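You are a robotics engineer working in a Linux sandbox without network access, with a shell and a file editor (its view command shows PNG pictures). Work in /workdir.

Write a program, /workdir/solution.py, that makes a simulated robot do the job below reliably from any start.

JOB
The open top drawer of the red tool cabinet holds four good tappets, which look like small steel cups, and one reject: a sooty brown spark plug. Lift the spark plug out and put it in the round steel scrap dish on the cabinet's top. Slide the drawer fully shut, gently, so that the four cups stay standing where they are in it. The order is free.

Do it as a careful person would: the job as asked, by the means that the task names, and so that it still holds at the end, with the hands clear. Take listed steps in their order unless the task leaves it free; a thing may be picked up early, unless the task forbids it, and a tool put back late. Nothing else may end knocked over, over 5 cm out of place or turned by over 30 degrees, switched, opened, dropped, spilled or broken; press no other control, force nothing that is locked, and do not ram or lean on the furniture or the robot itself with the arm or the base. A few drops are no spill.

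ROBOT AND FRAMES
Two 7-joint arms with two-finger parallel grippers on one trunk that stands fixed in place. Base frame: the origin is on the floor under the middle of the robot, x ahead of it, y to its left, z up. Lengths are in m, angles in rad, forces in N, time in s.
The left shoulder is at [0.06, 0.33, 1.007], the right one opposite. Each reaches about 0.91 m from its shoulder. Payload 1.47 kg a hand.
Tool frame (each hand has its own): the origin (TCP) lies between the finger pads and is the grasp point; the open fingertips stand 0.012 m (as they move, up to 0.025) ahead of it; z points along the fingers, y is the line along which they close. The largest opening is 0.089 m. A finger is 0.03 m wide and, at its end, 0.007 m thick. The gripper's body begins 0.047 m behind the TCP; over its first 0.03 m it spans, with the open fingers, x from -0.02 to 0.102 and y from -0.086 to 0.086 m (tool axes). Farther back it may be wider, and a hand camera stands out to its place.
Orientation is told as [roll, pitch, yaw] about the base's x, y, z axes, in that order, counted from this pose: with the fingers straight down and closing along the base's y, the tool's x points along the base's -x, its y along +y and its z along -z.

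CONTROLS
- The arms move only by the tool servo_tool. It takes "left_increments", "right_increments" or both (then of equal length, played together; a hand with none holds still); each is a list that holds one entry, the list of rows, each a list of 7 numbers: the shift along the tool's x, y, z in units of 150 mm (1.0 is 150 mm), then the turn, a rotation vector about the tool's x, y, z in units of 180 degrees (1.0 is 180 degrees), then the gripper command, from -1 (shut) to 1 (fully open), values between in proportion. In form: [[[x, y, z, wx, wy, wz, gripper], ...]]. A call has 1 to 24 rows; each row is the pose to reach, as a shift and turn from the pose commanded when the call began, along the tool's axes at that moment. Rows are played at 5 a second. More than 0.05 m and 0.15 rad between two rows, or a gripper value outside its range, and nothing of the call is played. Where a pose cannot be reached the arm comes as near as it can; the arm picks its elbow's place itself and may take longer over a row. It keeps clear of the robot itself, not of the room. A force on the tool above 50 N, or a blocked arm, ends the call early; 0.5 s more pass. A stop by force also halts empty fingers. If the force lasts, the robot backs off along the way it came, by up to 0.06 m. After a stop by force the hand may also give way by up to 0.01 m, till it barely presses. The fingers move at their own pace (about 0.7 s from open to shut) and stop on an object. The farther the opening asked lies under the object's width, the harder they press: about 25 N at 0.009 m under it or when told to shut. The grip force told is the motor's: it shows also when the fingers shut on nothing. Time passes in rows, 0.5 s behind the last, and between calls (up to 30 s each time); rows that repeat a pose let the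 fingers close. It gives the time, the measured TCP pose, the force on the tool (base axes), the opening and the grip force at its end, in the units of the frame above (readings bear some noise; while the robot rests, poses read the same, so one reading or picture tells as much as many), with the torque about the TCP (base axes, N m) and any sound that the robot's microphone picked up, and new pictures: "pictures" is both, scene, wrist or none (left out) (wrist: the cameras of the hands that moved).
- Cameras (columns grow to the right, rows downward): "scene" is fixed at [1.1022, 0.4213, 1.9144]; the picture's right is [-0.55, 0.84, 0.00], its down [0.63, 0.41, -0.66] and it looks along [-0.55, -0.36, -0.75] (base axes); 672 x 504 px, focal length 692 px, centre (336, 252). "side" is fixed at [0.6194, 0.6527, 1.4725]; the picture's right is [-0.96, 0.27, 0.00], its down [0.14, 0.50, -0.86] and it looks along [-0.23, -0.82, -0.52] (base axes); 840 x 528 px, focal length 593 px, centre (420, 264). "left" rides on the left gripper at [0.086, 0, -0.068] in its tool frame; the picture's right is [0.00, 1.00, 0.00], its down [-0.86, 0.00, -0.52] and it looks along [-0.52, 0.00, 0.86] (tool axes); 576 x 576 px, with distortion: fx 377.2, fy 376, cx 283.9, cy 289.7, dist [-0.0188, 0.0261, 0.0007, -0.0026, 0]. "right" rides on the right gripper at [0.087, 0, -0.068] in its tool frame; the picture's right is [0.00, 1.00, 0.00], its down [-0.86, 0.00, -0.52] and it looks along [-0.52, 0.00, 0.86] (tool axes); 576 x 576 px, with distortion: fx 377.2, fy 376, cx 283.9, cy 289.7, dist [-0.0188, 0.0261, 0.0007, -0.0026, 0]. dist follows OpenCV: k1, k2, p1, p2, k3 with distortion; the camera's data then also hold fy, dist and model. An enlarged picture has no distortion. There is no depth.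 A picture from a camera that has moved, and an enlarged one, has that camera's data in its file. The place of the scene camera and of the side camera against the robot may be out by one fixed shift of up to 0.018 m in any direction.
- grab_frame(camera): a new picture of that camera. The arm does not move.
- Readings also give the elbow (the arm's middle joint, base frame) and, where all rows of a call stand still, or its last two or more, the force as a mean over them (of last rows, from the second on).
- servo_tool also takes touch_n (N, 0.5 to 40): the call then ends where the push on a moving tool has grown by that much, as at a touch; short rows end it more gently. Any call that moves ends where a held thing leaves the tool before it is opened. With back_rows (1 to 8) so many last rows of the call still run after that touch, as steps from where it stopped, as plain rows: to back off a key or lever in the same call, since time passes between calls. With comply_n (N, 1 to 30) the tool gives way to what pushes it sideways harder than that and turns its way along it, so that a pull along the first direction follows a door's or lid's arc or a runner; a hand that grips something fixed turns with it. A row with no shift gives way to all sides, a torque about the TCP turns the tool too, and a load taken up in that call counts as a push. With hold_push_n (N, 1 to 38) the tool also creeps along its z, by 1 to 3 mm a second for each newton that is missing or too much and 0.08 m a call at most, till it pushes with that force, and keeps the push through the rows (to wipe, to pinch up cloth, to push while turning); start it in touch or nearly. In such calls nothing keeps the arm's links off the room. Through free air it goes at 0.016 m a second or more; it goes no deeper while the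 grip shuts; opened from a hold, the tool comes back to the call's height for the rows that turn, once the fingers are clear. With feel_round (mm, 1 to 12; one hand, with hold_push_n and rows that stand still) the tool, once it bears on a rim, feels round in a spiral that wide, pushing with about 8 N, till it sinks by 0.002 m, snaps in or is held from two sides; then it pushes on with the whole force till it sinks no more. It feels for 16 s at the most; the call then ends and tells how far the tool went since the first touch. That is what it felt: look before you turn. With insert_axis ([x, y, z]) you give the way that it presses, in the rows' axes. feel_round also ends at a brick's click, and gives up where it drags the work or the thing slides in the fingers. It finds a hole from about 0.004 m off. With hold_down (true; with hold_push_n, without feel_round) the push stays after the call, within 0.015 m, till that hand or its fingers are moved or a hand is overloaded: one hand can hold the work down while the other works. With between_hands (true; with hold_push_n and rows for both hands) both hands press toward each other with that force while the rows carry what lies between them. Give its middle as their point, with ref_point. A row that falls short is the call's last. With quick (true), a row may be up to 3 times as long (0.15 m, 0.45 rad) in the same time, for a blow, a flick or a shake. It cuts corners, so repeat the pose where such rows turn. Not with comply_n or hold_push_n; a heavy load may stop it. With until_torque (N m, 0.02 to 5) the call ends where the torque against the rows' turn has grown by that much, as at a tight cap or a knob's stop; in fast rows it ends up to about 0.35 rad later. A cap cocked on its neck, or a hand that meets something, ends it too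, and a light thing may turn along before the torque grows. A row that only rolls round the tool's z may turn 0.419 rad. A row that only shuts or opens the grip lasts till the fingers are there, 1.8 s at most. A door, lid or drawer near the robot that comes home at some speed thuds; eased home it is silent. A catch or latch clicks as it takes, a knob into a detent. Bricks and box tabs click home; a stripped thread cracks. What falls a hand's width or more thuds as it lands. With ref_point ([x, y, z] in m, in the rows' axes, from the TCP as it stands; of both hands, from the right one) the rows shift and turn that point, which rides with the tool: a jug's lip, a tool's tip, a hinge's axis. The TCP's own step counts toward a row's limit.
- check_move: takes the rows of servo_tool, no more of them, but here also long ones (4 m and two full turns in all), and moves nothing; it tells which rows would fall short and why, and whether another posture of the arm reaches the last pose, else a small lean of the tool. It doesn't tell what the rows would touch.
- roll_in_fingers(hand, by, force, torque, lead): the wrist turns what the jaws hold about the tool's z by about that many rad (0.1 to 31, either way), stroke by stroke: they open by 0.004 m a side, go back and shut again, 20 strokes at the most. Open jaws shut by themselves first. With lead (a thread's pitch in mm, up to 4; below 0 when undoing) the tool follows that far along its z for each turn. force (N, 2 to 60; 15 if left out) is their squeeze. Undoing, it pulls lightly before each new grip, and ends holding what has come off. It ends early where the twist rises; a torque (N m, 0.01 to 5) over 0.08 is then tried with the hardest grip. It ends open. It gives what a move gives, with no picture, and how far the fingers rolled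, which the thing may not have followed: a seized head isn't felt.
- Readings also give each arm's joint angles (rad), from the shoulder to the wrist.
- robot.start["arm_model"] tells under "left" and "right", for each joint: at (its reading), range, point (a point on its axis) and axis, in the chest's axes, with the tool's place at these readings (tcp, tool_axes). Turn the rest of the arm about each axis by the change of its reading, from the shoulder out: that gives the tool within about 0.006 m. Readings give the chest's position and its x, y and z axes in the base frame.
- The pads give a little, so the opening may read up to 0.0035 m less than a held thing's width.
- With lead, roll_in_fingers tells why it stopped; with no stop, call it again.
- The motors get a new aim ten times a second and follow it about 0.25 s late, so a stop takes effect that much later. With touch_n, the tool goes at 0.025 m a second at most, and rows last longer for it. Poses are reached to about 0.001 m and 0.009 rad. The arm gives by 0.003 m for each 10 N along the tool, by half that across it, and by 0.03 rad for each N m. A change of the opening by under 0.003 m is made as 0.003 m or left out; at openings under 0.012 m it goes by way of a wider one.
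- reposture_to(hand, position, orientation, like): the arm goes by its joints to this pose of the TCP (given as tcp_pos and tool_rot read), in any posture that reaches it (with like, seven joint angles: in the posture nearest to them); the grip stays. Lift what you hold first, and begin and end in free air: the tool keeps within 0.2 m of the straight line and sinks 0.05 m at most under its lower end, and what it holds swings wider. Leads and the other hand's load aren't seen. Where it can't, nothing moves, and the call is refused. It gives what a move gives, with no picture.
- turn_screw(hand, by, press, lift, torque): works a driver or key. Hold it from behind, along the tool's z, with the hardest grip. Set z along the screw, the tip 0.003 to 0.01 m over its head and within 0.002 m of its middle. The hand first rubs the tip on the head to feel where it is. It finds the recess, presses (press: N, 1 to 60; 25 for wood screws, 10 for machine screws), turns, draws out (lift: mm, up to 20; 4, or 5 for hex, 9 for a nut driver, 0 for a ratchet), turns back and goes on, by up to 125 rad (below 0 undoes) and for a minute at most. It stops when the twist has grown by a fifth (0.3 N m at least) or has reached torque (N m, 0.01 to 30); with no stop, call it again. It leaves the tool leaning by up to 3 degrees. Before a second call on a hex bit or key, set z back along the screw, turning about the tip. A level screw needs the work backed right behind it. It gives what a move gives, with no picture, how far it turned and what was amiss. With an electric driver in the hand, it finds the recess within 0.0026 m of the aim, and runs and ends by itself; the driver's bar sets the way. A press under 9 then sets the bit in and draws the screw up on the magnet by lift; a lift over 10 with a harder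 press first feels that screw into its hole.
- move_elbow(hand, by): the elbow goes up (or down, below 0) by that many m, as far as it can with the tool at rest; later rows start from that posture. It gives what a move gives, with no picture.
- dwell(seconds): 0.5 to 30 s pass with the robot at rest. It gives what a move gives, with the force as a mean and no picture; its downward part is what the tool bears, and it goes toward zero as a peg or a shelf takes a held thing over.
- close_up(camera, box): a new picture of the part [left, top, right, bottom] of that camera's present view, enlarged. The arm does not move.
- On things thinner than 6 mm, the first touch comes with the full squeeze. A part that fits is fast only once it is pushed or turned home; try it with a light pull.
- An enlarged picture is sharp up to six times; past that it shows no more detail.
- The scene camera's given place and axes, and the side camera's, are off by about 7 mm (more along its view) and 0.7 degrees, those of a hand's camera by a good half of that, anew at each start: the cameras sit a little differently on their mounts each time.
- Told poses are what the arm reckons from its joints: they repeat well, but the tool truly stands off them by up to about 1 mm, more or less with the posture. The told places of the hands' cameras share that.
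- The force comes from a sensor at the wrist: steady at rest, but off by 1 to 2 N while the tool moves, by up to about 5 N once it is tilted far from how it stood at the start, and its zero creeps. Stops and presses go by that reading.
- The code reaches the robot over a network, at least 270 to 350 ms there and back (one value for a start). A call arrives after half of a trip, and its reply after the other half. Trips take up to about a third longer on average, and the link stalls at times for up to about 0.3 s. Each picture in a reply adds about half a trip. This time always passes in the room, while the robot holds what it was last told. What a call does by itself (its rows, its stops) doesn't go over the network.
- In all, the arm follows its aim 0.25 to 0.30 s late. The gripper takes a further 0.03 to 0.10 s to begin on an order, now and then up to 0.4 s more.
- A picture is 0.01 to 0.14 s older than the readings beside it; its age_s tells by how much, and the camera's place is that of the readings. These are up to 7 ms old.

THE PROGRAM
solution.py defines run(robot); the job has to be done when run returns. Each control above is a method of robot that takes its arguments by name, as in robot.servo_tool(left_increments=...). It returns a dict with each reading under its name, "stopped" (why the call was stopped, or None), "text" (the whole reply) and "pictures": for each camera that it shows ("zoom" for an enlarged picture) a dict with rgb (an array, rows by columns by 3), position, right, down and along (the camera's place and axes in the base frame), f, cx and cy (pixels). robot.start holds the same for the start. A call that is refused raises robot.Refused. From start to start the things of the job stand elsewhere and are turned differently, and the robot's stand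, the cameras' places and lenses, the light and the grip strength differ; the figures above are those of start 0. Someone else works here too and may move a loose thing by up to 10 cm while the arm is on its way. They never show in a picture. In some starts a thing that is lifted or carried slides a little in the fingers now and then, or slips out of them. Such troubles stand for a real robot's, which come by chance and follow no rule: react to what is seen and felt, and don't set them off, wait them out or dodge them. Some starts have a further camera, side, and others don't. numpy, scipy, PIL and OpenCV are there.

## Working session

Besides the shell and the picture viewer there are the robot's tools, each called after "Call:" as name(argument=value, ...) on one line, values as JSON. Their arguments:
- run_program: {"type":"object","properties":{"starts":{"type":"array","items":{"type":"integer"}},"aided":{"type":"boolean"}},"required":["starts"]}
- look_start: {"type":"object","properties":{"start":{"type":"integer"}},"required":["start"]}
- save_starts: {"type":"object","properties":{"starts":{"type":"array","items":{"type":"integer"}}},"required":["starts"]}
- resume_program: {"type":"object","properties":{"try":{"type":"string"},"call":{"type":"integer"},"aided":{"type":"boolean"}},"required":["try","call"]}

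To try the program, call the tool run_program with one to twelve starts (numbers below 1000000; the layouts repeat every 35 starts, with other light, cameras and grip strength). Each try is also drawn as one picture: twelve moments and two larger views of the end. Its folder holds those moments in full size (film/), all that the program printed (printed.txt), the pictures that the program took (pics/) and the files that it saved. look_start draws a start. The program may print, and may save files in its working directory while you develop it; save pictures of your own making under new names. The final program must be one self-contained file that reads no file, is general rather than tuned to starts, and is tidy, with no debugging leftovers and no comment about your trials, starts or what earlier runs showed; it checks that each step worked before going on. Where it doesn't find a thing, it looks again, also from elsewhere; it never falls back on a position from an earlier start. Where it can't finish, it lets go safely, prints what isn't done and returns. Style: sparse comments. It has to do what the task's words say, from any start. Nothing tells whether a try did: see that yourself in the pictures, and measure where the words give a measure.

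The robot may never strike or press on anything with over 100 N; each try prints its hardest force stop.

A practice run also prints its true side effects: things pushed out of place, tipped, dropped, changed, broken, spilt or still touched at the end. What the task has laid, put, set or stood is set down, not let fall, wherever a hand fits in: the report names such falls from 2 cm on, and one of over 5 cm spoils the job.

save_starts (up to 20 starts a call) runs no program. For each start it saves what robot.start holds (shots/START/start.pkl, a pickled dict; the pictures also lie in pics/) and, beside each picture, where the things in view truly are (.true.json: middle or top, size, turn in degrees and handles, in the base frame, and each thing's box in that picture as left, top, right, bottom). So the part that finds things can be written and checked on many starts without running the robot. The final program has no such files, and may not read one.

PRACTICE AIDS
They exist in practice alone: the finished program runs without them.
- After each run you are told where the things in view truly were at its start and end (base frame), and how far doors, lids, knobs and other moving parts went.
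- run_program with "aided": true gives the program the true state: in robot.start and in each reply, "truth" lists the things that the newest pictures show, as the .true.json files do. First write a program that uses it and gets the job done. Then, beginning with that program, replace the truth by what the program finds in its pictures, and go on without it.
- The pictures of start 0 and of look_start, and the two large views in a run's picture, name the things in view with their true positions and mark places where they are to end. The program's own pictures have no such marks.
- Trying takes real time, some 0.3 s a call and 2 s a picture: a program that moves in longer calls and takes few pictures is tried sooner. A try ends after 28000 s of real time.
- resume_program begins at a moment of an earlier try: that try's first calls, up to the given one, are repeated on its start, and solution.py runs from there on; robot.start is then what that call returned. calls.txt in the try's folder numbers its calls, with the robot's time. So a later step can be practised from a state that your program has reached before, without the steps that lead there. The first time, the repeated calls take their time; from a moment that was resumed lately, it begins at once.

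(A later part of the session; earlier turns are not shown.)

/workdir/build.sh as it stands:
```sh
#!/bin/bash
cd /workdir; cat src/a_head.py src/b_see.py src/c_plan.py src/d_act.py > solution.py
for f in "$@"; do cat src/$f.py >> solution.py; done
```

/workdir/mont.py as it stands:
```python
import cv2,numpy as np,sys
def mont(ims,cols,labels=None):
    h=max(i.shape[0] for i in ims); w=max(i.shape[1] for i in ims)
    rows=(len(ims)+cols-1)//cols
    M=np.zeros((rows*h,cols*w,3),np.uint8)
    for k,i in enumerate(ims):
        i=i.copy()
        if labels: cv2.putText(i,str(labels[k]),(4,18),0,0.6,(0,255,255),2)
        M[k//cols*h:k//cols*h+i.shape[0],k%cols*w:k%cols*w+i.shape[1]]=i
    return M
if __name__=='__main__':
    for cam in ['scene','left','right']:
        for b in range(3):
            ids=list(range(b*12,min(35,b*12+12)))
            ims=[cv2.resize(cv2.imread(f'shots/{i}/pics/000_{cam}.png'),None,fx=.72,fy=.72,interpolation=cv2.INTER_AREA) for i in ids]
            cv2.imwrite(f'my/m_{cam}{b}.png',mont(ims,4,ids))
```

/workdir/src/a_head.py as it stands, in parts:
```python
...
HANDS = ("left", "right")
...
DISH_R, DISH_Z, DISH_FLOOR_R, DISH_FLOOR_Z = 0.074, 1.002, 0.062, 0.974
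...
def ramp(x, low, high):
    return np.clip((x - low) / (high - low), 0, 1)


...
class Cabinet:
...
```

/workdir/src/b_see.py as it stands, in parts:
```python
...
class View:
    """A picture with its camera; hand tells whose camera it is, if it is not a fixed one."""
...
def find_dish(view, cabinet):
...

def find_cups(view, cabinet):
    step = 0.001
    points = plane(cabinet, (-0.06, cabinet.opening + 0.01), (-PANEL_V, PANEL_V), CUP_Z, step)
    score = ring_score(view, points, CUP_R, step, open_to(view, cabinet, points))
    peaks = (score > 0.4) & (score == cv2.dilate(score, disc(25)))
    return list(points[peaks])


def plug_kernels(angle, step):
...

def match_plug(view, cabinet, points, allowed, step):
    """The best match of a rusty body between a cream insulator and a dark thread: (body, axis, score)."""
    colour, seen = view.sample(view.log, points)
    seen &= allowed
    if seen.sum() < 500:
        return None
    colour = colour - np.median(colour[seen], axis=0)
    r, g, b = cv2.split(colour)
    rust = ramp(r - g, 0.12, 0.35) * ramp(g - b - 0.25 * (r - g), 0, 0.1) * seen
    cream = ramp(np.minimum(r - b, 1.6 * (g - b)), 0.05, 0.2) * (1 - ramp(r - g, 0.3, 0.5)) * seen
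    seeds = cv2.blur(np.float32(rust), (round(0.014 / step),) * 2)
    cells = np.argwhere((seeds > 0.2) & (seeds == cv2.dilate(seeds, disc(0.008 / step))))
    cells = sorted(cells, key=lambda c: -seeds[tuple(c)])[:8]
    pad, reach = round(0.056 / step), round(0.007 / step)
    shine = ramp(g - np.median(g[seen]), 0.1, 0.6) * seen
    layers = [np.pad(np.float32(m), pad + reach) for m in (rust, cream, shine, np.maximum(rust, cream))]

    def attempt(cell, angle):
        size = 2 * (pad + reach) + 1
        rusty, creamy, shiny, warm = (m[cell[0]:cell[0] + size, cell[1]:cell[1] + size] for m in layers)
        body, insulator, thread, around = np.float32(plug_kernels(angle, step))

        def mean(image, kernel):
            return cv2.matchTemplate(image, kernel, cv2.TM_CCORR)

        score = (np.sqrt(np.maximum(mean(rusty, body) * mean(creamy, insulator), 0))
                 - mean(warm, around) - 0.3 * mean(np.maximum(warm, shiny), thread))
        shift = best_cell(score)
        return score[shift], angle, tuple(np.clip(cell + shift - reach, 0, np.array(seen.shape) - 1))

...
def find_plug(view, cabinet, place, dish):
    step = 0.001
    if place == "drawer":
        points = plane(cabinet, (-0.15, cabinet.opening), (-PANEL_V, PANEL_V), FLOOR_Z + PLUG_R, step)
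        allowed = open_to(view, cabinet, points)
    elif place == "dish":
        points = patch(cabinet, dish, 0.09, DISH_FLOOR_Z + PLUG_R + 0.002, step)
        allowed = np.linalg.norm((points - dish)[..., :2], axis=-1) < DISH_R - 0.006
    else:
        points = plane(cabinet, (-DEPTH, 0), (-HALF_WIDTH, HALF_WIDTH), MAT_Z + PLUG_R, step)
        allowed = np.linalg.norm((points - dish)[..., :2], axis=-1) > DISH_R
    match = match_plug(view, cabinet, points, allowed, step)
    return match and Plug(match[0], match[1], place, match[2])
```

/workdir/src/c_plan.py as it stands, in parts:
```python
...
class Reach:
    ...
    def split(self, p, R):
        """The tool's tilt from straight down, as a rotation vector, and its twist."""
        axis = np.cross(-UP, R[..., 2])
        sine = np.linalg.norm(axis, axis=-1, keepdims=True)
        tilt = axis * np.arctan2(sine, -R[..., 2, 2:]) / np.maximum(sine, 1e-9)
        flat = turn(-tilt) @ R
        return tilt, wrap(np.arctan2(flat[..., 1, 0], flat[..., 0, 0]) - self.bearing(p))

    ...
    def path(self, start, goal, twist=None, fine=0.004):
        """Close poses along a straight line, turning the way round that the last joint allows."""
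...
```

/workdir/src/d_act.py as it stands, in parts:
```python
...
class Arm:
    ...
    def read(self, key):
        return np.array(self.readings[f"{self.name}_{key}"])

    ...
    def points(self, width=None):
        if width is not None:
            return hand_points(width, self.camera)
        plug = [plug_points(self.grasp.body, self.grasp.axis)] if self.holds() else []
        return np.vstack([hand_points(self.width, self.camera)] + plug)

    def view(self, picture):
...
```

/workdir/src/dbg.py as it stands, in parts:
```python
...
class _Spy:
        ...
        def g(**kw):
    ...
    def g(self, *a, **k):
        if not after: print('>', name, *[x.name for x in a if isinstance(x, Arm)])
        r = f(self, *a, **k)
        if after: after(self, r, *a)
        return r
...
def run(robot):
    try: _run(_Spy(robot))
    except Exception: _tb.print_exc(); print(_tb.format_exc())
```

```bash
cd /workdir && python - <<'E'
import cv2,glob,re
from mont import mont
ims=[];lab=[]
for d in sorted(glob.glob('runs/007_*')):
    fs=sorted(glob.glob(d+'/pics/*.png'))
    sc=[k for k,f in enumerate(fs) if f.endswith('scene.png')][-1]
    t=open(d+'/printed.txt').read()
    h='left' if 'deliver left' in t else 'right'
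    f=[f for f in fs[:sc] if f.endswith(h+'.png')][-1]
    ims.append(cv2.imread(f)[60:500,68:508]);lab.append(d[9:])
cv2.imwrite('my/m7.png',mont(ims,4,lab))
E
```

```text
(no output)
```

View /workdir/my/m7.png

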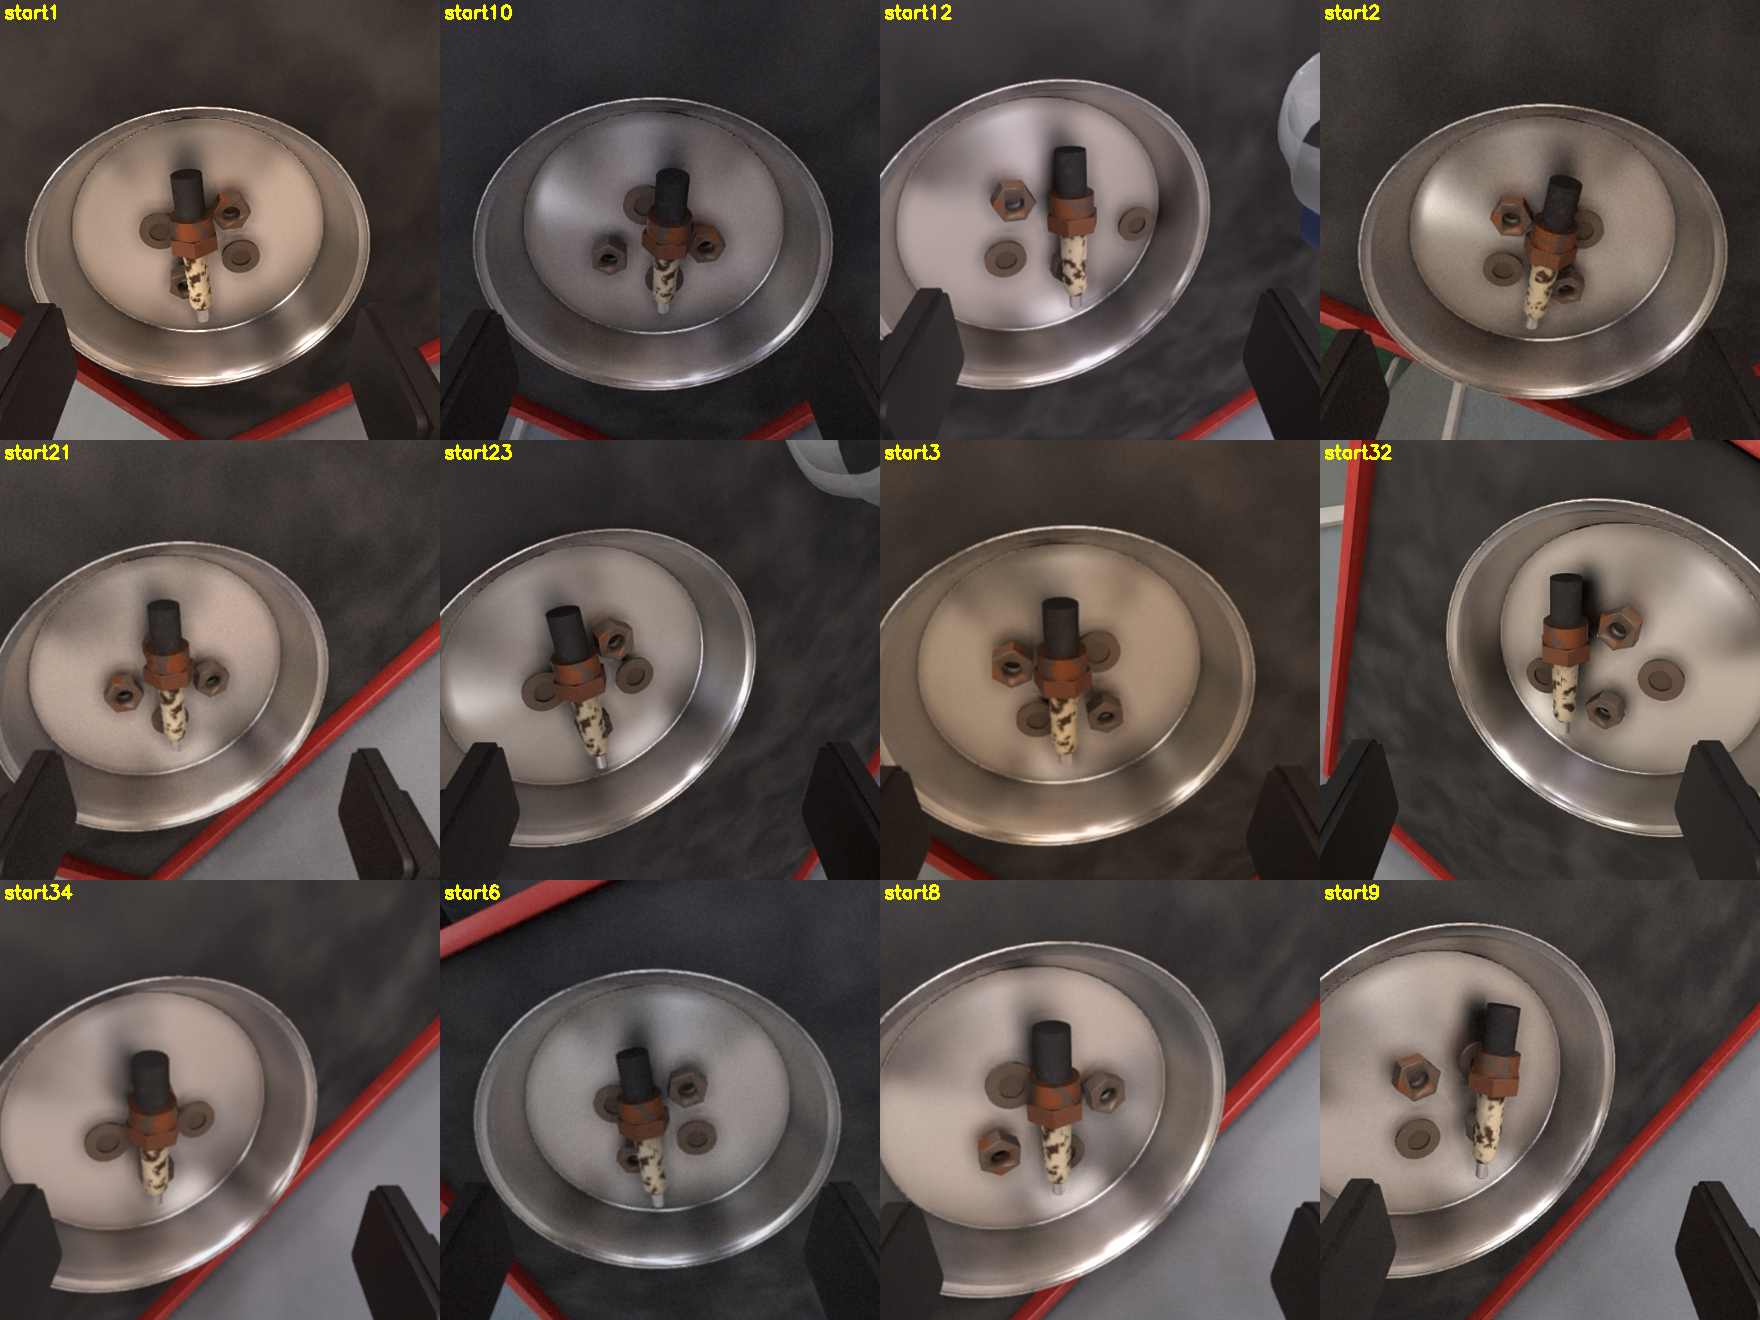

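```bash
cd /workdir && python - <<'E'
s=open('src/dbg.py').read()
s=s.replace("_T = {}\n","""_T = {}
import builtins as _b
_log = []
def print(*a, **k):
    line = ' '.join(map(str, a)); _log.append(line)
    if not line.startswith((' ', '>')): _b.print(line[:300])
""").replace("""    except Exception: _tb.print_exc(); print(_tb.format_exc())
""","""    except Exception: print(_tb.format_exc()[-290:]); print(' ' + _tb.format_exc())
    finally:
        open('log.txt', 'w').write('\\n'.join(_log) + '\\n')
        _b.print(' '.join(l.split()[1] for l in _log if l.startswith('>')), '| grasps', sum(l.startswith('  grasp') for l in _log))
""")
open('src/dbg.py','w').write(s)
E
./build.sh dbg; grep -A8 "> let_go" runs/007_start12/printed.txt | cut -c1-150
```

```text
> let_go right
   servo r n12 t56.3 p[0.7529, -0.0537, 1.0136] F[0.3, 0.2, -1.5] w0.0237 g21 q7 -1.58  
   servo r n4 t58.2 p[0.7529, -0.0535, 1.0137] F[0.4, 0.4, -0.8] w0.0356 g0 q7 -1.58  
   servo r n5 t61.4 p[0.7525, -0.053, 1.062] F[0.1, 0.5, -0.8] w0.0356 g0 q7 -1.57  
   servo r n4 t63.4 p[0.7526, -0.0534, 1.0619] F[0.4, 0.1, -1.0] w0.0888 g0 q7 -1.57  
> search_plug
   frame left t None
  cab 0.6944 0.0757 2.3590 open 0.2198 cups [[0.099, -0.004], [0.1, 0.192], [0.1, -0.085], [0.096, -0.169]] ERR u 0.0005 v 0.0049 yaw 0.0028 open -0.0
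   frame right t None
```

Call:
run_program(starts=[39,40,42,46,48,49,50,51,52,54,57,65])

```text
start 39: the program ran to its end; ended at 138 s after 72 calls; force stops 0; side effects: none; picture: runs/008_start39/film.png
truly, at the start (base frame, m): sooty spark plug middle [0.551, 0.085, 0.848], turned -135.0 degrees; steel parts dish middle [0.711, -0.122, 0.981], turned 51.0 degrees; top tool cabinet drawer middle [0.598, 0.18, 0.863], slid to 0.22 (shut 0.0, open 0.375); bucket tappet middle [0.452, 0.043, 0.85], turned -135.0 degrees
truly, at the end (base frame, m): sooty spark plug middle [0.712, -0.12, 0.985], turned -167.0 degrees; steel parts dish middle [0.711, -0.122, 0.981], turned 51.0 degrees; top tool cabinet drawer middle [0.753, 0.024, 0.863], slid to -0.0 (shut 0.0, open 0.375)
truly, parts that move: top tool cabinet drawer slides from 0 (shut) to 375 (open) mm: 220 at the start, -0 to 220 on the way, -0 at the end; second tool cabinet drawer slides from 0 (shut) to 375 (open) mm: 0 at the start, 0 to 0 on the way, 0 at the end; third tool cabinet drawer slides from 0 (shut) to 375 (open) mm: 0 at the start, 0 to 0 on the way, 0 at the end; fourth tool cabinet drawer slides from 0 (shut) to 375 (open) mm: 0 at the start, 0 to 0 on the way, 0 at the end
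search_plug pick deliver let_go search_plug slide | grasps 2

start 40: the program ran to its end; ended at 136 s after 74 calls; force stops 0; side effects: none; picture: runs/008_start40/film.png
truly, at the start (base frame, m): sooty spark plug middle [0.587, 0.05, 0.848], turned -135.0 degrees; steel parts dish middle [0.682, -0.141, 0.981], turned 124.0 degrees; top tool cabinet drawer middle [0.633, 0.145, 0.863], slid to 0.22 (shut 0.0, open 0.375)
truly, at the end (base frame, m): sooty spark plug middle [0.687, -0.137, 0.987], turned -166.0 degrees; steel parts dish middle [0.682, -0.141, 0.981], turned 124.0 degrees; top tool cabinet drawer middle [0.789, -0.011, 0.863], slid to -0.0 (shut 0.0, open 0.375)
truly, parts that move: top tool cabinet drawer slides from 0 (shut) to 375 (open) mm: 220 at the start, -0 to 220 on the way, -0 at the end; second tool cabinet drawer slides from 0 (shut) to 375 (open) mm: 0 at the start, 0 to 0 on the way, 0 at the end
search_plug pick deliver let_go search_plug slide | grasps 2

start 42: the program ran to its end; ended at 133 s after 72 calls; force stops 0; side effects: none; picture: runs/008_start42/film.png
truly, at the start (base frame, m): sooty spark plug middle [0.622, 0.015, 0.848], turned -135.0 degrees; steel parts dish middle [0.657, -0.213, 0.981], turned -33.0 degrees; top tool cabinet drawer middle [0.669, 0.109, 0.863], slid to 0.22 (shut 0.0, open 0.375); rusty nut middle [0.638, -0.202, 0.978], turned 47.0 degrees; rusty washer middle [0.647, -0.232, 0.975], turned 87.0 degrees; rusty washer middle [0.668, -0.194, 0.975], turned 7.0 degrees; rusty nut middle [0.675, -0.225, 0.978], turned -33.0 degrees; bucket tappet middle [0.523, -0.027, 0.85], turned -135.0 degrees
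truly, at the end (base frame, m): sooty spark plug middle [0.652, -0.211, 0.984], turned 20.0 degrees; steel parts dish middle [0.657, -0.213, 0.981], turned -33.0 degrees; top tool cabinet drawer middle [0.824, -0.046, 0.863], slid to -0.0 (shut 0.0, open 0.375)
truly, parts that move: top tool cabinet drawer slides from 0 (shut) to 375 (open) mm: 220 at the start, -0 to 220 on the way, -0 at the end; second tool cabinet drawer slides from 0 (shut) to 375 (open) mm: 0 at the start, 0 to 0 on the way, 0 at the end; third tool cabinet drawer slides from 0 (shut) to 375 (open) mm: 0 at the start, 0 to 0 on the way, 0 at the end; fourth tool cabinet drawer slides from 0 (shut) to 375 (open) mm: 0 at the start, 0 to 0 on the way, 0 at the end
search_plug pick deliver let_go search_plug slide | grasps 2

start 46: the program ran to its end; ended at 129 s after 71 calls; force stops 0; side effects: none; picture: runs/008_start46/film.png
truly, at the start (base frame, m): sooty spark plug middle [0.587, 0.05, 0.848], turned -135.0 degrees; steel parts dish middle [0.618, -0.201, 0.981], turned -95.0 degrees; top tool cabinet drawer middle [0.633, 0.145, 0.863], slid to 0.22 (shut 0.0, open 0.375); rusty washer middle [0.596, -0.201, 0.975], turned 25.0 degrees
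truly, at the end (base frame, m): sooty spark plug middle [0.616, -0.205, 0.986], turned 35.0 degrees; steel parts dish middle [0.618, -0.201, 0.981], turned -95.0 degrees; top tool cabinet drawer middle [0.789, -0.011, 0.863], slid to -0.0 (shut 0.0, open 0.375)
truly, parts that move: top tool cabinet drawer slides from 0 (shut) to 375 (open) mm: 220 at the start, -0 to 220 on the way, -0 at the end; second tool cabinet drawer slides from 0 (shut) to 375 (open) mm: 0 at the start, 0 to 0 on the way, 0 at the end; third tool cabinet drawer slides from 0 (shut) to 375 (open) mm: 0 at the start, 0 to 0 on the way, 0 at the end
search_plug pick deliver let_go search_plug slide | grasps 2

start 48: the program ran to its end; ended at 134 s after 75 calls; force stops 0; side effects: none; picture: runs/008_start48/film.png
truly, at the start (base frame, m): sooty spark plug middle [0.551, 0.085, 0.848], turned -135.0 degrees; steel parts dish middle [0.693, -0.25, 0.981], turned -76.0 degrees; top tool cabinet drawer middle [0.598, 0.18, 0.863], slid to 0.22 (shut 0.0, open 0.375); bucket tappet middle [0.452, 0.043, 0.85], turned -135.0 degrees
truly, at the end (base frame, m): sooty spark plug middle [0.703, -0.247, 0.987], turned 174.0 degrees; steel parts dish middle [0.693, -0.25, 0.981], turned -76.0 degrees; top tool cabinet drawer middle [0.753, 0.025, 0.863], slid to -0.0 (shut 0.0, open 0.375)
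truly, parts that move: top tool cabinet drawer slides from 0 (shut) to 375 (open) mm: 220 at the start, -0 to 220 on the way, -0 at the end; second tool cabinet drawer slides from 0 (shut) to 375 (open) mm: 0 at the start, 0 to 0 on the way, 0 at the end; third tool cabinet drawer slides from 0 (shut) to 375 (open) mm: 0 at the start, 0 to 0 on the way, 0 at the end
search_plug pick deliver let_go search_plug slide | grasps 2

start 49: the program ran to its end; ended at 137 s after 72 calls; force stops 0; side effects: none; picture: runs/008_start49/film.png
truly, at the start (base frame, m): sooty spark plug middle [0.587, 0.05, 0.848], turned -135.0 degrees; steel parts dish middle [0.769, -0.229, 0.981], turned 51.0 degrees; top tool cabinet drawer middle [0.633, 0.145, 0.863], slid to 0.22 (shut 0.0, open 0.375)
truly, at the end (base frame, m): sooty spark plug middle [0.768, -0.222, 0.985], turned -170.0 degrees; steel parts dish middle [0.769, -0.229, 0.981], turned 51.0 degrees; top tool cabinet drawer middle [0.789, -0.011, 0.863], slid to -0.0 (shut 0.0, open 0.375)
truly, parts that move: top tool cabinet drawer slides from 0 (shut) to 375 (open) mm: 220 at the start, -0 to 220 on the way, -0 at the end; second tool cabinet drawer slides from 0 (shut) to 375 (open) mm: 0 at the start, 0 to 0 on the way, 0 at the end; third tool cabinet drawer slides from 0 (shut) to 375 (open) mm: 0 at the start, 0 to 0 on the way, 0 at the end; fourth tool cabinet drawer slides from 0 (shut) to 375 (open) mm: 0 at the start, 0 to 0 on the way, 0 at the end
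search_plug pick deliver let_go search_plug slide | grasps 2

start 50: the program ran to its end; ended at 138 s after 74 calls; force stops 0; side effects: none; picture: runs/008_start50/film.png
truly, at the start (base frame, m): sooty spark plug middle [0.587, 0.05, 0.848], turned -135.0 degrees; steel parts dish middle [0.685, -0.285, 0.981], turned 32.0 degrees; top tool cabinet drawer middle [0.633, 0.145, 0.863], slid to 0.22 (shut 0.0, open 0.375); bucket tappet middle [0.487, 0.008, 0.85], turned -135.0 degrees
truly, at the end (base frame, m): sooty spark plug middle [0.684, -0.282, 0.985], turned -171.0 degrees; steel parts dish middle [0.685, -0.285, 0.981], turned 32.0 degrees; top tool cabinet drawer middle [0.789, -0.011, 0.863], slid to -0.0 (shut 0.0, open 0.375); rusty nut middle [0.667, -0.297, 0.978], turned 112.0 degrees
truly, parts that move: top tool cabinet drawer slides from 0 (shut) to 375 (open) mm: 220 at the start, -0 to 220 on the way, -0 at the end; second tool cabinet drawer slides from 0 (shut) to 375 (open) mm: 0 at the start, 0 to 0 on the way, 0 at the end
search_plug pick deliver let_go search_plug slide | grasps 2

start 51: the program ran to its end; ended at 126 s after 70 calls; force stops 0; side effects: none; picture: runs/008_start51/film.png
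truly, at the start (base frame, m): sooty spark plug middle [0.45, -0.38, 0.848], turned 180.0 degrees; steel parts dish middle [0.514, -0.657, 0.981], turned -178.0 degrees; top tool cabinet drawer middle [0.55, -0.346, 0.863], slid to 0.22 (shut 0.0, open 0.375)
truly, at the end (base frame, m): sooty spark plug middle [0.516, -0.654, 0.985], turned 147.0 degrees; steel parts dish middle [0.514, -0.657, 0.981], turned -178.0 degrees; top tool cabinet drawer middle [0.55, -0.566, 0.863], slid to -0.0 (shut 0.0, open 0.375); rusty washer middle [0.51, -0.635, 0.975], turned -57.0 degrees; rusty nut middle [0.492, -0.658, 0.978], turned -178.0 degrees; rusty nut middle [0.539, -0.658, 0.978], turned -99.0 degrees; rusty washer middle [0.515, -0.679, 0.975], turned -138.0 degrees; bucket tappet middle [0.35, -0.56, 0.85], turned 180.0 degrees; bucket tappet middle [0.55, -0.56, 0.85], turned 180.0 degrees
truly, parts that move: top tool cabinet drawer slides from 0 (shut) to 375 (open) mm: 220 at the start, -0 to 220 on the way, -0 at the end; second tool cabinet drawer slides from 0 (shut) to 375 (open) mm: 0 at the start, 0 to 0 on the way, 0 at the end; third tool cabinet drawer slides from 0 (shut) to 375 (open) mm: 0 at the start, 0 to 0 on the way, 0 at the end; fourth tool cabinet drawer slides from 0 (shut) to 375 (open) mm: 0 at the start, 0 to 0 on the way, 0 at the end
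search_plug pick deliver let_go search_plug slide | grasps 2

start 52: the program ran to its end; ended at 132 s after 71 calls; force stops 0; side effects: none; picture: runs/008_start52/film.png
truly, at the start (base frame, m): sooty spark plug middle [0.622, 0.085, 0.848], turned -135.0 degrees; steel parts dish middle [0.647, -0.138, 0.981], turned -82.0 degrees; top tool cabinet drawer middle [0.669, 0.18, 0.863], slid to 0.22 (shut 0.0, open 0.375); rusty washer middle [0.626, -0.143, 0.975], turned 38.0 degrees; rusty nut middle [0.643, -0.116, 0.978], turned -2.0 degrees; rusty nut middle [0.65, -0.16, 0.978], turned -82.0 degrees; rusty washer middle [0.669, -0.134, 0.975], turned -42.0 degrees
truly, at the end (base frame, m): sooty spark plug middle [0.669, -0.128, 0.984], turned -167.0 degrees; steel parts dish middle [0.647, -0.138, 0.981], turned -82.0 degrees; top tool cabinet drawer middle [0.824, 0.025, 0.863], slid to -0.0 (shut 0.0, open 0.375)
truly, parts that move: top tool cabinet drawer slides from 0 (shut) to 375 (open) mm: 220 at the start, -0 to 220 on the way, -0 at the end; second tool cabinet drawer slides from 0 (shut) to 375 (open) mm: 0 at the start, 0 to 0 on the way, 0 at the end; third tool cabinet drawer slides from 0 (shut) to 375 (open) mm: 0 at the start, 0 to 0 on the way, 0 at the end; fourth tool cabinet drawer slides from 0 (shut) to 375 (open) mm: 0 at the start, 0 to 0 on the way, 0 at the end
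search_plug pick deliver let_go search_plug slide | grasps 2

start 54: the program ran to its end; ended at 134 s after 74 calls; force stops 0; side effects: none; picture: runs/008_start54/film.png
truly, at the start (base frame, m): sooty spark plug middle [0.587, 0.05, 0.848], turned -135.0 degrees; steel parts dish middle [0.725, -0.035, 0.981], turned -136.0 degrees; top tool cabinet drawer middle [0.633, 0.145, 0.863], slid to 0.22 (shut 0.0, open 0.375); bucket tappet middle [0.487, 0.008, 0.85], turned -135.0 degrees
truly, at the end (base frame, m): sooty spark plug middle [0.726, -0.029, 0.985], turned -161.0 degrees; steel parts dish middle [0.725, -0.035, 0.981], turned -136.0 degrees; top tool cabinet drawer middle [0.789, -0.011, 0.863], slid to -0.0 (shut 0.0, open 0.375)
truly, parts that move: top tool cabinet drawer slides from 0 (shut) to 375 (open) mm: 220 at the start, -0 to 220 on the way, -0 at the end; second tool cabinet drawer slides from 0 (shut) to 375 (open) mm: 0 at the start, 0 to 0 on the way, 0 at the end; third tool cabinet drawer slides from 0 (shut) to 375 (open) mm: 0 at the start, 0 to 0 on the way, 0 at the end; fourth tool cabinet drawer slides from 0 (shut) to 375 (open) mm: 0 at the start, 0 to 0 on the way, 0 at the end
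search_plug pick deliver let_go search_plug slide | grasps 2

start 57: the program ran to its end; ended at 141 s after 77 calls; force stops 0; side effects: none; picture: runs/008_start57/film.png
truly, at the start (base frame, m): sooty spark plug middle [0.551, 0.085, 0.848], turned -135.0 degrees; steel parts dish middle [0.774, -0.125, 0.981], turned -22.0 degrees; top tool cabinet drawer middle [0.598, 0.18, 0.863], slid to 0.22 (shut 0.0, open 0.375); bucket tappet middle [0.452, 0.043, 0.85], turned -135.0 degrees; rusty nut middle [0.753, -0.118, 0.978], turned 58.0 degrees
truly, at the end (base frame, m): sooty spark plug middle [0.773, -0.124, 0.984], turned -160.0 degrees; steel parts dish middle [0.774, -0.125, 0.981], turned -22.0 degrees; top tool cabinet drawer middle [0.753, 0.025, 0.863], slid to -0.0 (shut 0.0, open 0.375)
truly, parts that move: top tool cabinet drawer slides from 0 (shut) to 375 (open) mm: 220 at the start, -0 to 220 on the way, -0 at the end; second tool cabinet drawer slides from 0 (shut) to 375 (open) mm: 0 at the start, 0 to 0 on the way, 0 at the end
search_plug pick deliver let_go search_plug slide | grasps 2

start 65: the program ran to its end; ended at 131 s after 72 calls; force stops 0; side effects: none; picture: runs/008_start65/film.png
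truly, at the start (base frame, m): sooty spark plug middle [0.587, 0.121, 0.848], turned -135.0 degrees; steel parts dish middle [0.711, -0.033, 0.981], turned -44.0 degrees; top tool cabinet drawer middle [0.633, 0.215, 0.863], slid to 0.22 (shut 0.0, open 0.375); rusty nut middle [0.694, -0.019, 0.978], turned 37.0 degrees; rusty washer middle [0.697, -0.05, 0.975], turned 76.0 degrees; bucket tappet middle [0.487, 0.078, 0.85], turned -135.0 degrees; rusty nut middle [0.727, -0.048, 0.978], turned -43.0 degrees; rusty washer middle [0.725, -0.017, 0.975], turned -4.0 degrees
truly, at the end (base frame, m): sooty spark plug middle [0.716, -0.028, 0.986], turned -157.0 degrees; steel parts dish middle [0.711, -0.033, 0.981], turned -43.0 degrees; top tool cabinet drawer middle [0.789, 0.06, 0.863], slid to -0.0 (shut 0.0, open 0.375)
truly, parts that move: top tool cabinet drawer slides from 0 (shut) to 375 (open) mm: 220 at the start, -0 to 220 on the way, -0 at the end; second tool cabinet drawer slides from 0 (shut) to 375 (open) mm: 0 at the start, 0 to 0 on the way, 0 at the end
search_plug pick deliver let_go search_plug slide | grasps 2
```

```bash
cd /workdir && ls runs/008_*/pics/000_side.png | wc -l; cat runs/008_start39/pics/000_right.json | head -c 700; echo; cat > tdish.py <<'E'
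import glob,json,re,sys,pickle,os
exec(open('src/a_head.py').read()+open('src/b_see.py').read())
def load(f):
    j=json.load(open(f[:-4]+'.json')); j['rgb']=cv2.imread(f)[...,::-1].copy(); return j
def cases():
    for d in sorted(glob.glob('runs/00[78]_*')):
        t=open(d+('/log.txt' if os.path.exists(d+'/log.txt') else '/printed.txt')).read()
        c=[l.split() for l in t.split('\n') if l.startswith('  cab')][2]
        cab=Cabinet(float(c[1]),float(c[2]),float(c[3]),float(c[5]))
        dish=np.array([float(x) for x in re.findall(r'dish True \[([^\]]*)\]',t)[-1].split()])
        fs=sorted(glob.glob(d+'/pics/*.png'))
        sc=[k for k,f in enumerate(fs) if f.endswith('scene.png')][-1]
        for k,f in enumerate(fs):
            if k<4: yield f,cab,dish,False
            elif sc-2<=k<=sc+1: yield f,cab,dish,True
if __name__=='__main__':
    out={}
    for f,cab,dish,has in cases():
        name=f.split('_')[-1][:-4]
        v=View(load(f),name if name in HANDS else None)
        p,s=find_dish(v,cab)
        if s<.55 or np.linalg.norm(p-dish)>.04: continue
        r=find_plug(v,cab,'dish',p)
        out.setdefault((name if name not in HANDS else 'hand',has),[]).append(round(r.score,2) if r else 0)
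    for k in sorted(out): print(k,sorted(map(float,out[k])))
E
python tdish.py
```

```text
12
{"position": [0.2208, -0.0883, 1.3201], "right": [0.0003, 1.0, -0.0014], "down": [0.8568, 0.0004, 0.5156], "along": [0.5156, -0.0013, -0.8568], "f": 377.2, "cx": 283.9, "cy": 289.7, "fy": 376.0, "dist": [-0.0188, 0.0261, 0.0007, -0.0026, 0], "model": "radial", "age_s": 0.044}
('hand', False) [0.0, 0.0, 0.0, 0.0, 0.0, 0.0, 0.0, 0.0, 0.14000000059604645, 0.15000000596046448, 0.20000000298023224, 0.2199999988079071, 0.2199999988079071, 0.23000000417232513, 0.23999999463558197, 0.23999999463558197, 0.23999999463558197, 0.2800000011920929, 0.28999999165534973, 0.3100000023841858]
('hand', True) [0.4399999976158142, 0.4699999988079071, 0.47999998927116394, 0.5099999904632568, 0.5299999713897705, 0.5400000214576721, 0.550000011920929, 0.550000011920929, 0.5600000023841858, 0.5699999928474426, 0.5699999928474426, 0.6000000238418579, 0.6100000143051147, 0.6100000143051147, 0.6200000047683716, 0.6200000047683716, 0.6200000047683716, 0.6299999952316284, 0.6299999952316284, 0.6600000262260437]
('scene', False) [0.0, 0.0, 0.0, 0.0, 0.0, 0.0, 0.0, 0.0, 0.0, 0.0, 0.0, 0.15000000596046448, 0.17000000178813934, 0.17000000178813934, 0.1899999976158142, 0.20000000298023224, 0.20999999344348907, 0.20999999344348907, 0.2199999988079071, 0.2199999988079071, 0.23000000417232513, 0.23999999463558197, 0.27000001072883606, 0.2800000011920929]
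('scene', True) [0.0, 0.3199999928474426, 0.3400000035762787, 0.3499999940395355, 0.4000000059604645, 0.44999998807907104, 0.47999998927116394, 0.49000000953674316, 0.49000000953674316, 0.5, 0.5099999904632568, 0.5099999904632568, 0.5199999809265137, 0.5600000023841858, 0.5600000023841858, 0.6399999856948853]
('side', False) [0.0, 0.0, 0.0, 0.0, 0.0, 0.0, 0.0, 0.0, 0.0, 0.0, 0.0, 0.0, 0.0, 0.14000000059604645, 0.20000000298023224, 0.2199999988079071, 0.23000000417232513, 0.23000000417232513, 0.23999999463558197, 0.23999999463558197, 0.25999999046325684, 0.25999999046325684, 0.2800000011920929, 0.33000001311302185]
('side', True) [0.2199999988079071, 0.3100000023841858, 0.3199999928474426, 0.36000001430511475, 0.3700000047683716, 0.4099999964237213, 0.41999998688697815, 0.41999998688697815, 0.44999998807907104, 0.44999998807907104, 0.4699999988079071, 0.47999998927116394, 0.47999998927116394, 0.5600000023841858, 0.5600000023841858]
```

```bash
cd /workdir && python - <<'E'
s=open('src/b_see.py').read()
s=s.replace('''def match_plug(view, cabinet, points, allowed, step):
    """The best match of a rusty body between a cream insulator and a dark thread: (body, axis, score)."""
''','''def match_plug(view, cabinet, points, allowed, step, on_steel):
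    """The best match of a rusty body between a cream insulator and a dark thread: (body, axis, score)."""
''')
s=s.replace('''    shine = ramp(g - np.median(g[seen]), 0.1, 0.6) * seen
    layers = [np.pad(np.float32(m), pad + reach) for m in (rust, cream, shine, np.maximum(rust, cream))]
''','''    warm = np.maximum(rust, cream)
    pale, soot = np.maximum(warm, ramp(g, 0.1, 0.6) * seen), ramp(-g, 0.45, 0.8) * (1 - warm) * seen
    layers = [np.pad(np.float32(m), pad + reach) for m in (rust, cream, warm, pale, soot)]
''')
s=s.replace('''        rusty, creamy, shiny, warm = (m[cell[0]:cell[0] + size, cell[1]:cell[1] + size] for m in layers)
        body, insulator, thread, around = np.float32(plug_kernels(angle, step))

        def mean(image, kernel):
            return cv2.matchTemplate(image, kernel, cv2.TM_CCORR)

        score = (np.sqrt(np.maximum(mean(rusty, body) * mean(creamy, insulator), 0))
                 - mean(warm, around) - 0.3 * mean(np.maximum(warm, shiny), thread))
''','''        rust, cream, warm, pale, soot = (m[cell[0]:cell[0] + size, cell[1]:cell[1] + size] for m in layers)
        body, insulator, thread, around = np.float32(plug_kernels(angle, step))

        def mean(image, kernel):
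            return np.maximum(cv2.matchTemplate(image, kernel, cv2.TM_CCORR), 0)

        colours = np.sqrt(mean(rust, body) * mean(cream, insulator))
        if on_steel:
            score = np.sqrt(colours) * mean(soot, thread) ** 0.7
        else:
            score = colours - mean(warm, around) - 0.3 * mean(pale, thread)
''')
s=s.replace("match_plug(view, cabinet, points, allowed, step)\n","match_plug(view, cabinet, points, allowed, step, place == \"dish\")\n")
open('src/b_see.py','w').write(s)
s=open('tdish.py').read().replace("round(r.score,2)","round(float(r.score),2)")
open('tdish.py','w').write(s)
E
python tdish.py
```

```text
('hand', False) [0.0, 0.0, 0.0, 0.0, 0.0, 0.0, 0.0, 0.0, 0.0, 0.01, 0.01, 0.02, 0.1, 0.14, 0.28, 0.31, 0.36, 0.36, 0.4, 0.48]
('hand', True) [0.71, 0.72, 0.73, 0.74, 0.75, 0.76, 0.76, 0.77, 0.77, 0.77, 0.78, 0.79, 0.79, 0.79, 0.82, 0.82, 0.83, 0.84, 0.84, 0.85]
('scene', False) [0.0, 0.0, 0.0, 0.0, 0.0, 0.0, 0.0, 0.0, 0.0, 0.0, 0.0, 0.01, 0.01, 0.02, 0.02, 0.04, 0.05, 0.06, 0.18, 0.19, 0.19, 0.21, 0.27, 0.45]
('scene', True) [0.0, 0.57, 0.59, 0.62, 0.62, 0.62, 0.64, 0.67, 0.68, 0.68, 0.69, 0.69, 0.73, 0.74, 0.77, 0.8]
('side', False) [0.0, 0.0, 0.0, 0.0, 0.0, 0.0, 0.0, 0.0, 0.0, 0.0, 0.0, 0.0, 0.0, 0.03, 0.04, 0.05, 0.08, 0.09, 0.31, 0.37, 0.4, 0.41, 0.43, 0.45]
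('side', True) [0.39, 0.55, 0.56, 0.59, 0.61, 0.64, 0.67, 0.68, 0.7, 0.72, 0.72, 0.74, 0.77, 0.8, 0.81]
```

```bash
cd /workdir && python - <<'E'
s=open('src/b_see.py').read()
s=s.replace('''        allowed = np.linalg.norm((points - dish)[..., :2], axis=-1) < DISH_R - 0.006
''','''        allowed = inside_dish(view, points, dish, DISH_R - 0.008)
''')
s=s.replace('''def find_cups(view, cabinet):''','''def inside_dish(view, points, dish, radius):
    """Which points lie within this radius in the dish and are not hidden by its wall."""
    at_rim = points + (view.position - points) * (DISH_Z - points[..., 2:]) / (view.position[2] - points[..., 2:])
    return (np.linalg.norm((points - dish)[..., :2], axis=-1) < radius) & (np.linalg.norm(at_rim - dish, axis=-1) < DISH_R - 0.005)


def find_cups(view, cabinet):''')
s=s.replace("score = np.sqrt(colours) * mean(soot, thread) ** 0.7","score = np.sqrt(colours) * (mean(soot, thread) - mean(soot, around))")
open('src/b_see.py','w').write(s)
E
python tdish.py
```

```text
('hand', False) [0.0, 0.0, 0.0, 0.0, 0.0, 0.0, 0.0, 0.0, 0.0, 0.0, 0.0, 0.01, 0.01, 0.01, 0.01, 0.01, 0.02, 0.05, 0.05, 0.05]
('hand', True) [0.58, 0.58, 0.62, 0.63, 0.64, 0.65, 0.66, 0.66, 0.67, 0.67, 0.68, 0.68, 0.68, 0.68, 0.68, 0.69, 0.7, 0.71, 0.71, 0.72]
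('scene', False) [0.0, 0.0, 0.0, 0.0, 0.0, 0.0, 0.0, 0.0, 0.0, 0.0, 0.0, 0.0, 0.01, 0.01, 0.01, 0.01, 0.01, 0.01, 0.02, 0.02, 0.02, 0.03, 0.03, 0.04]
('scene', True) [0.0, 0.48, 0.49, 0.51, 0.53, 0.54, 0.54, 0.55, 0.55, 0.57, 0.58, 0.58, 0.58, 0.59, 0.6, 0.68]
('side', False) [0.0, 0.0, 0.0, 0.0, 0.0, 0.0, 0.0, 0.0, 0.0, 0.0, 0.0, 0.0, 0.0, 0.01, 0.01, 0.01, 0.02, 0.02, 0.02, 0.02, 0.03, 0.03, 0.04, 0.04]
('side', True) [0.3, 0.43, 0.49, 0.5, 0.51, 0.53, 0.54, 0.54, 0.56, 0.57, 0.58, 0.6, 0.61, 0.62, 0.62]
```

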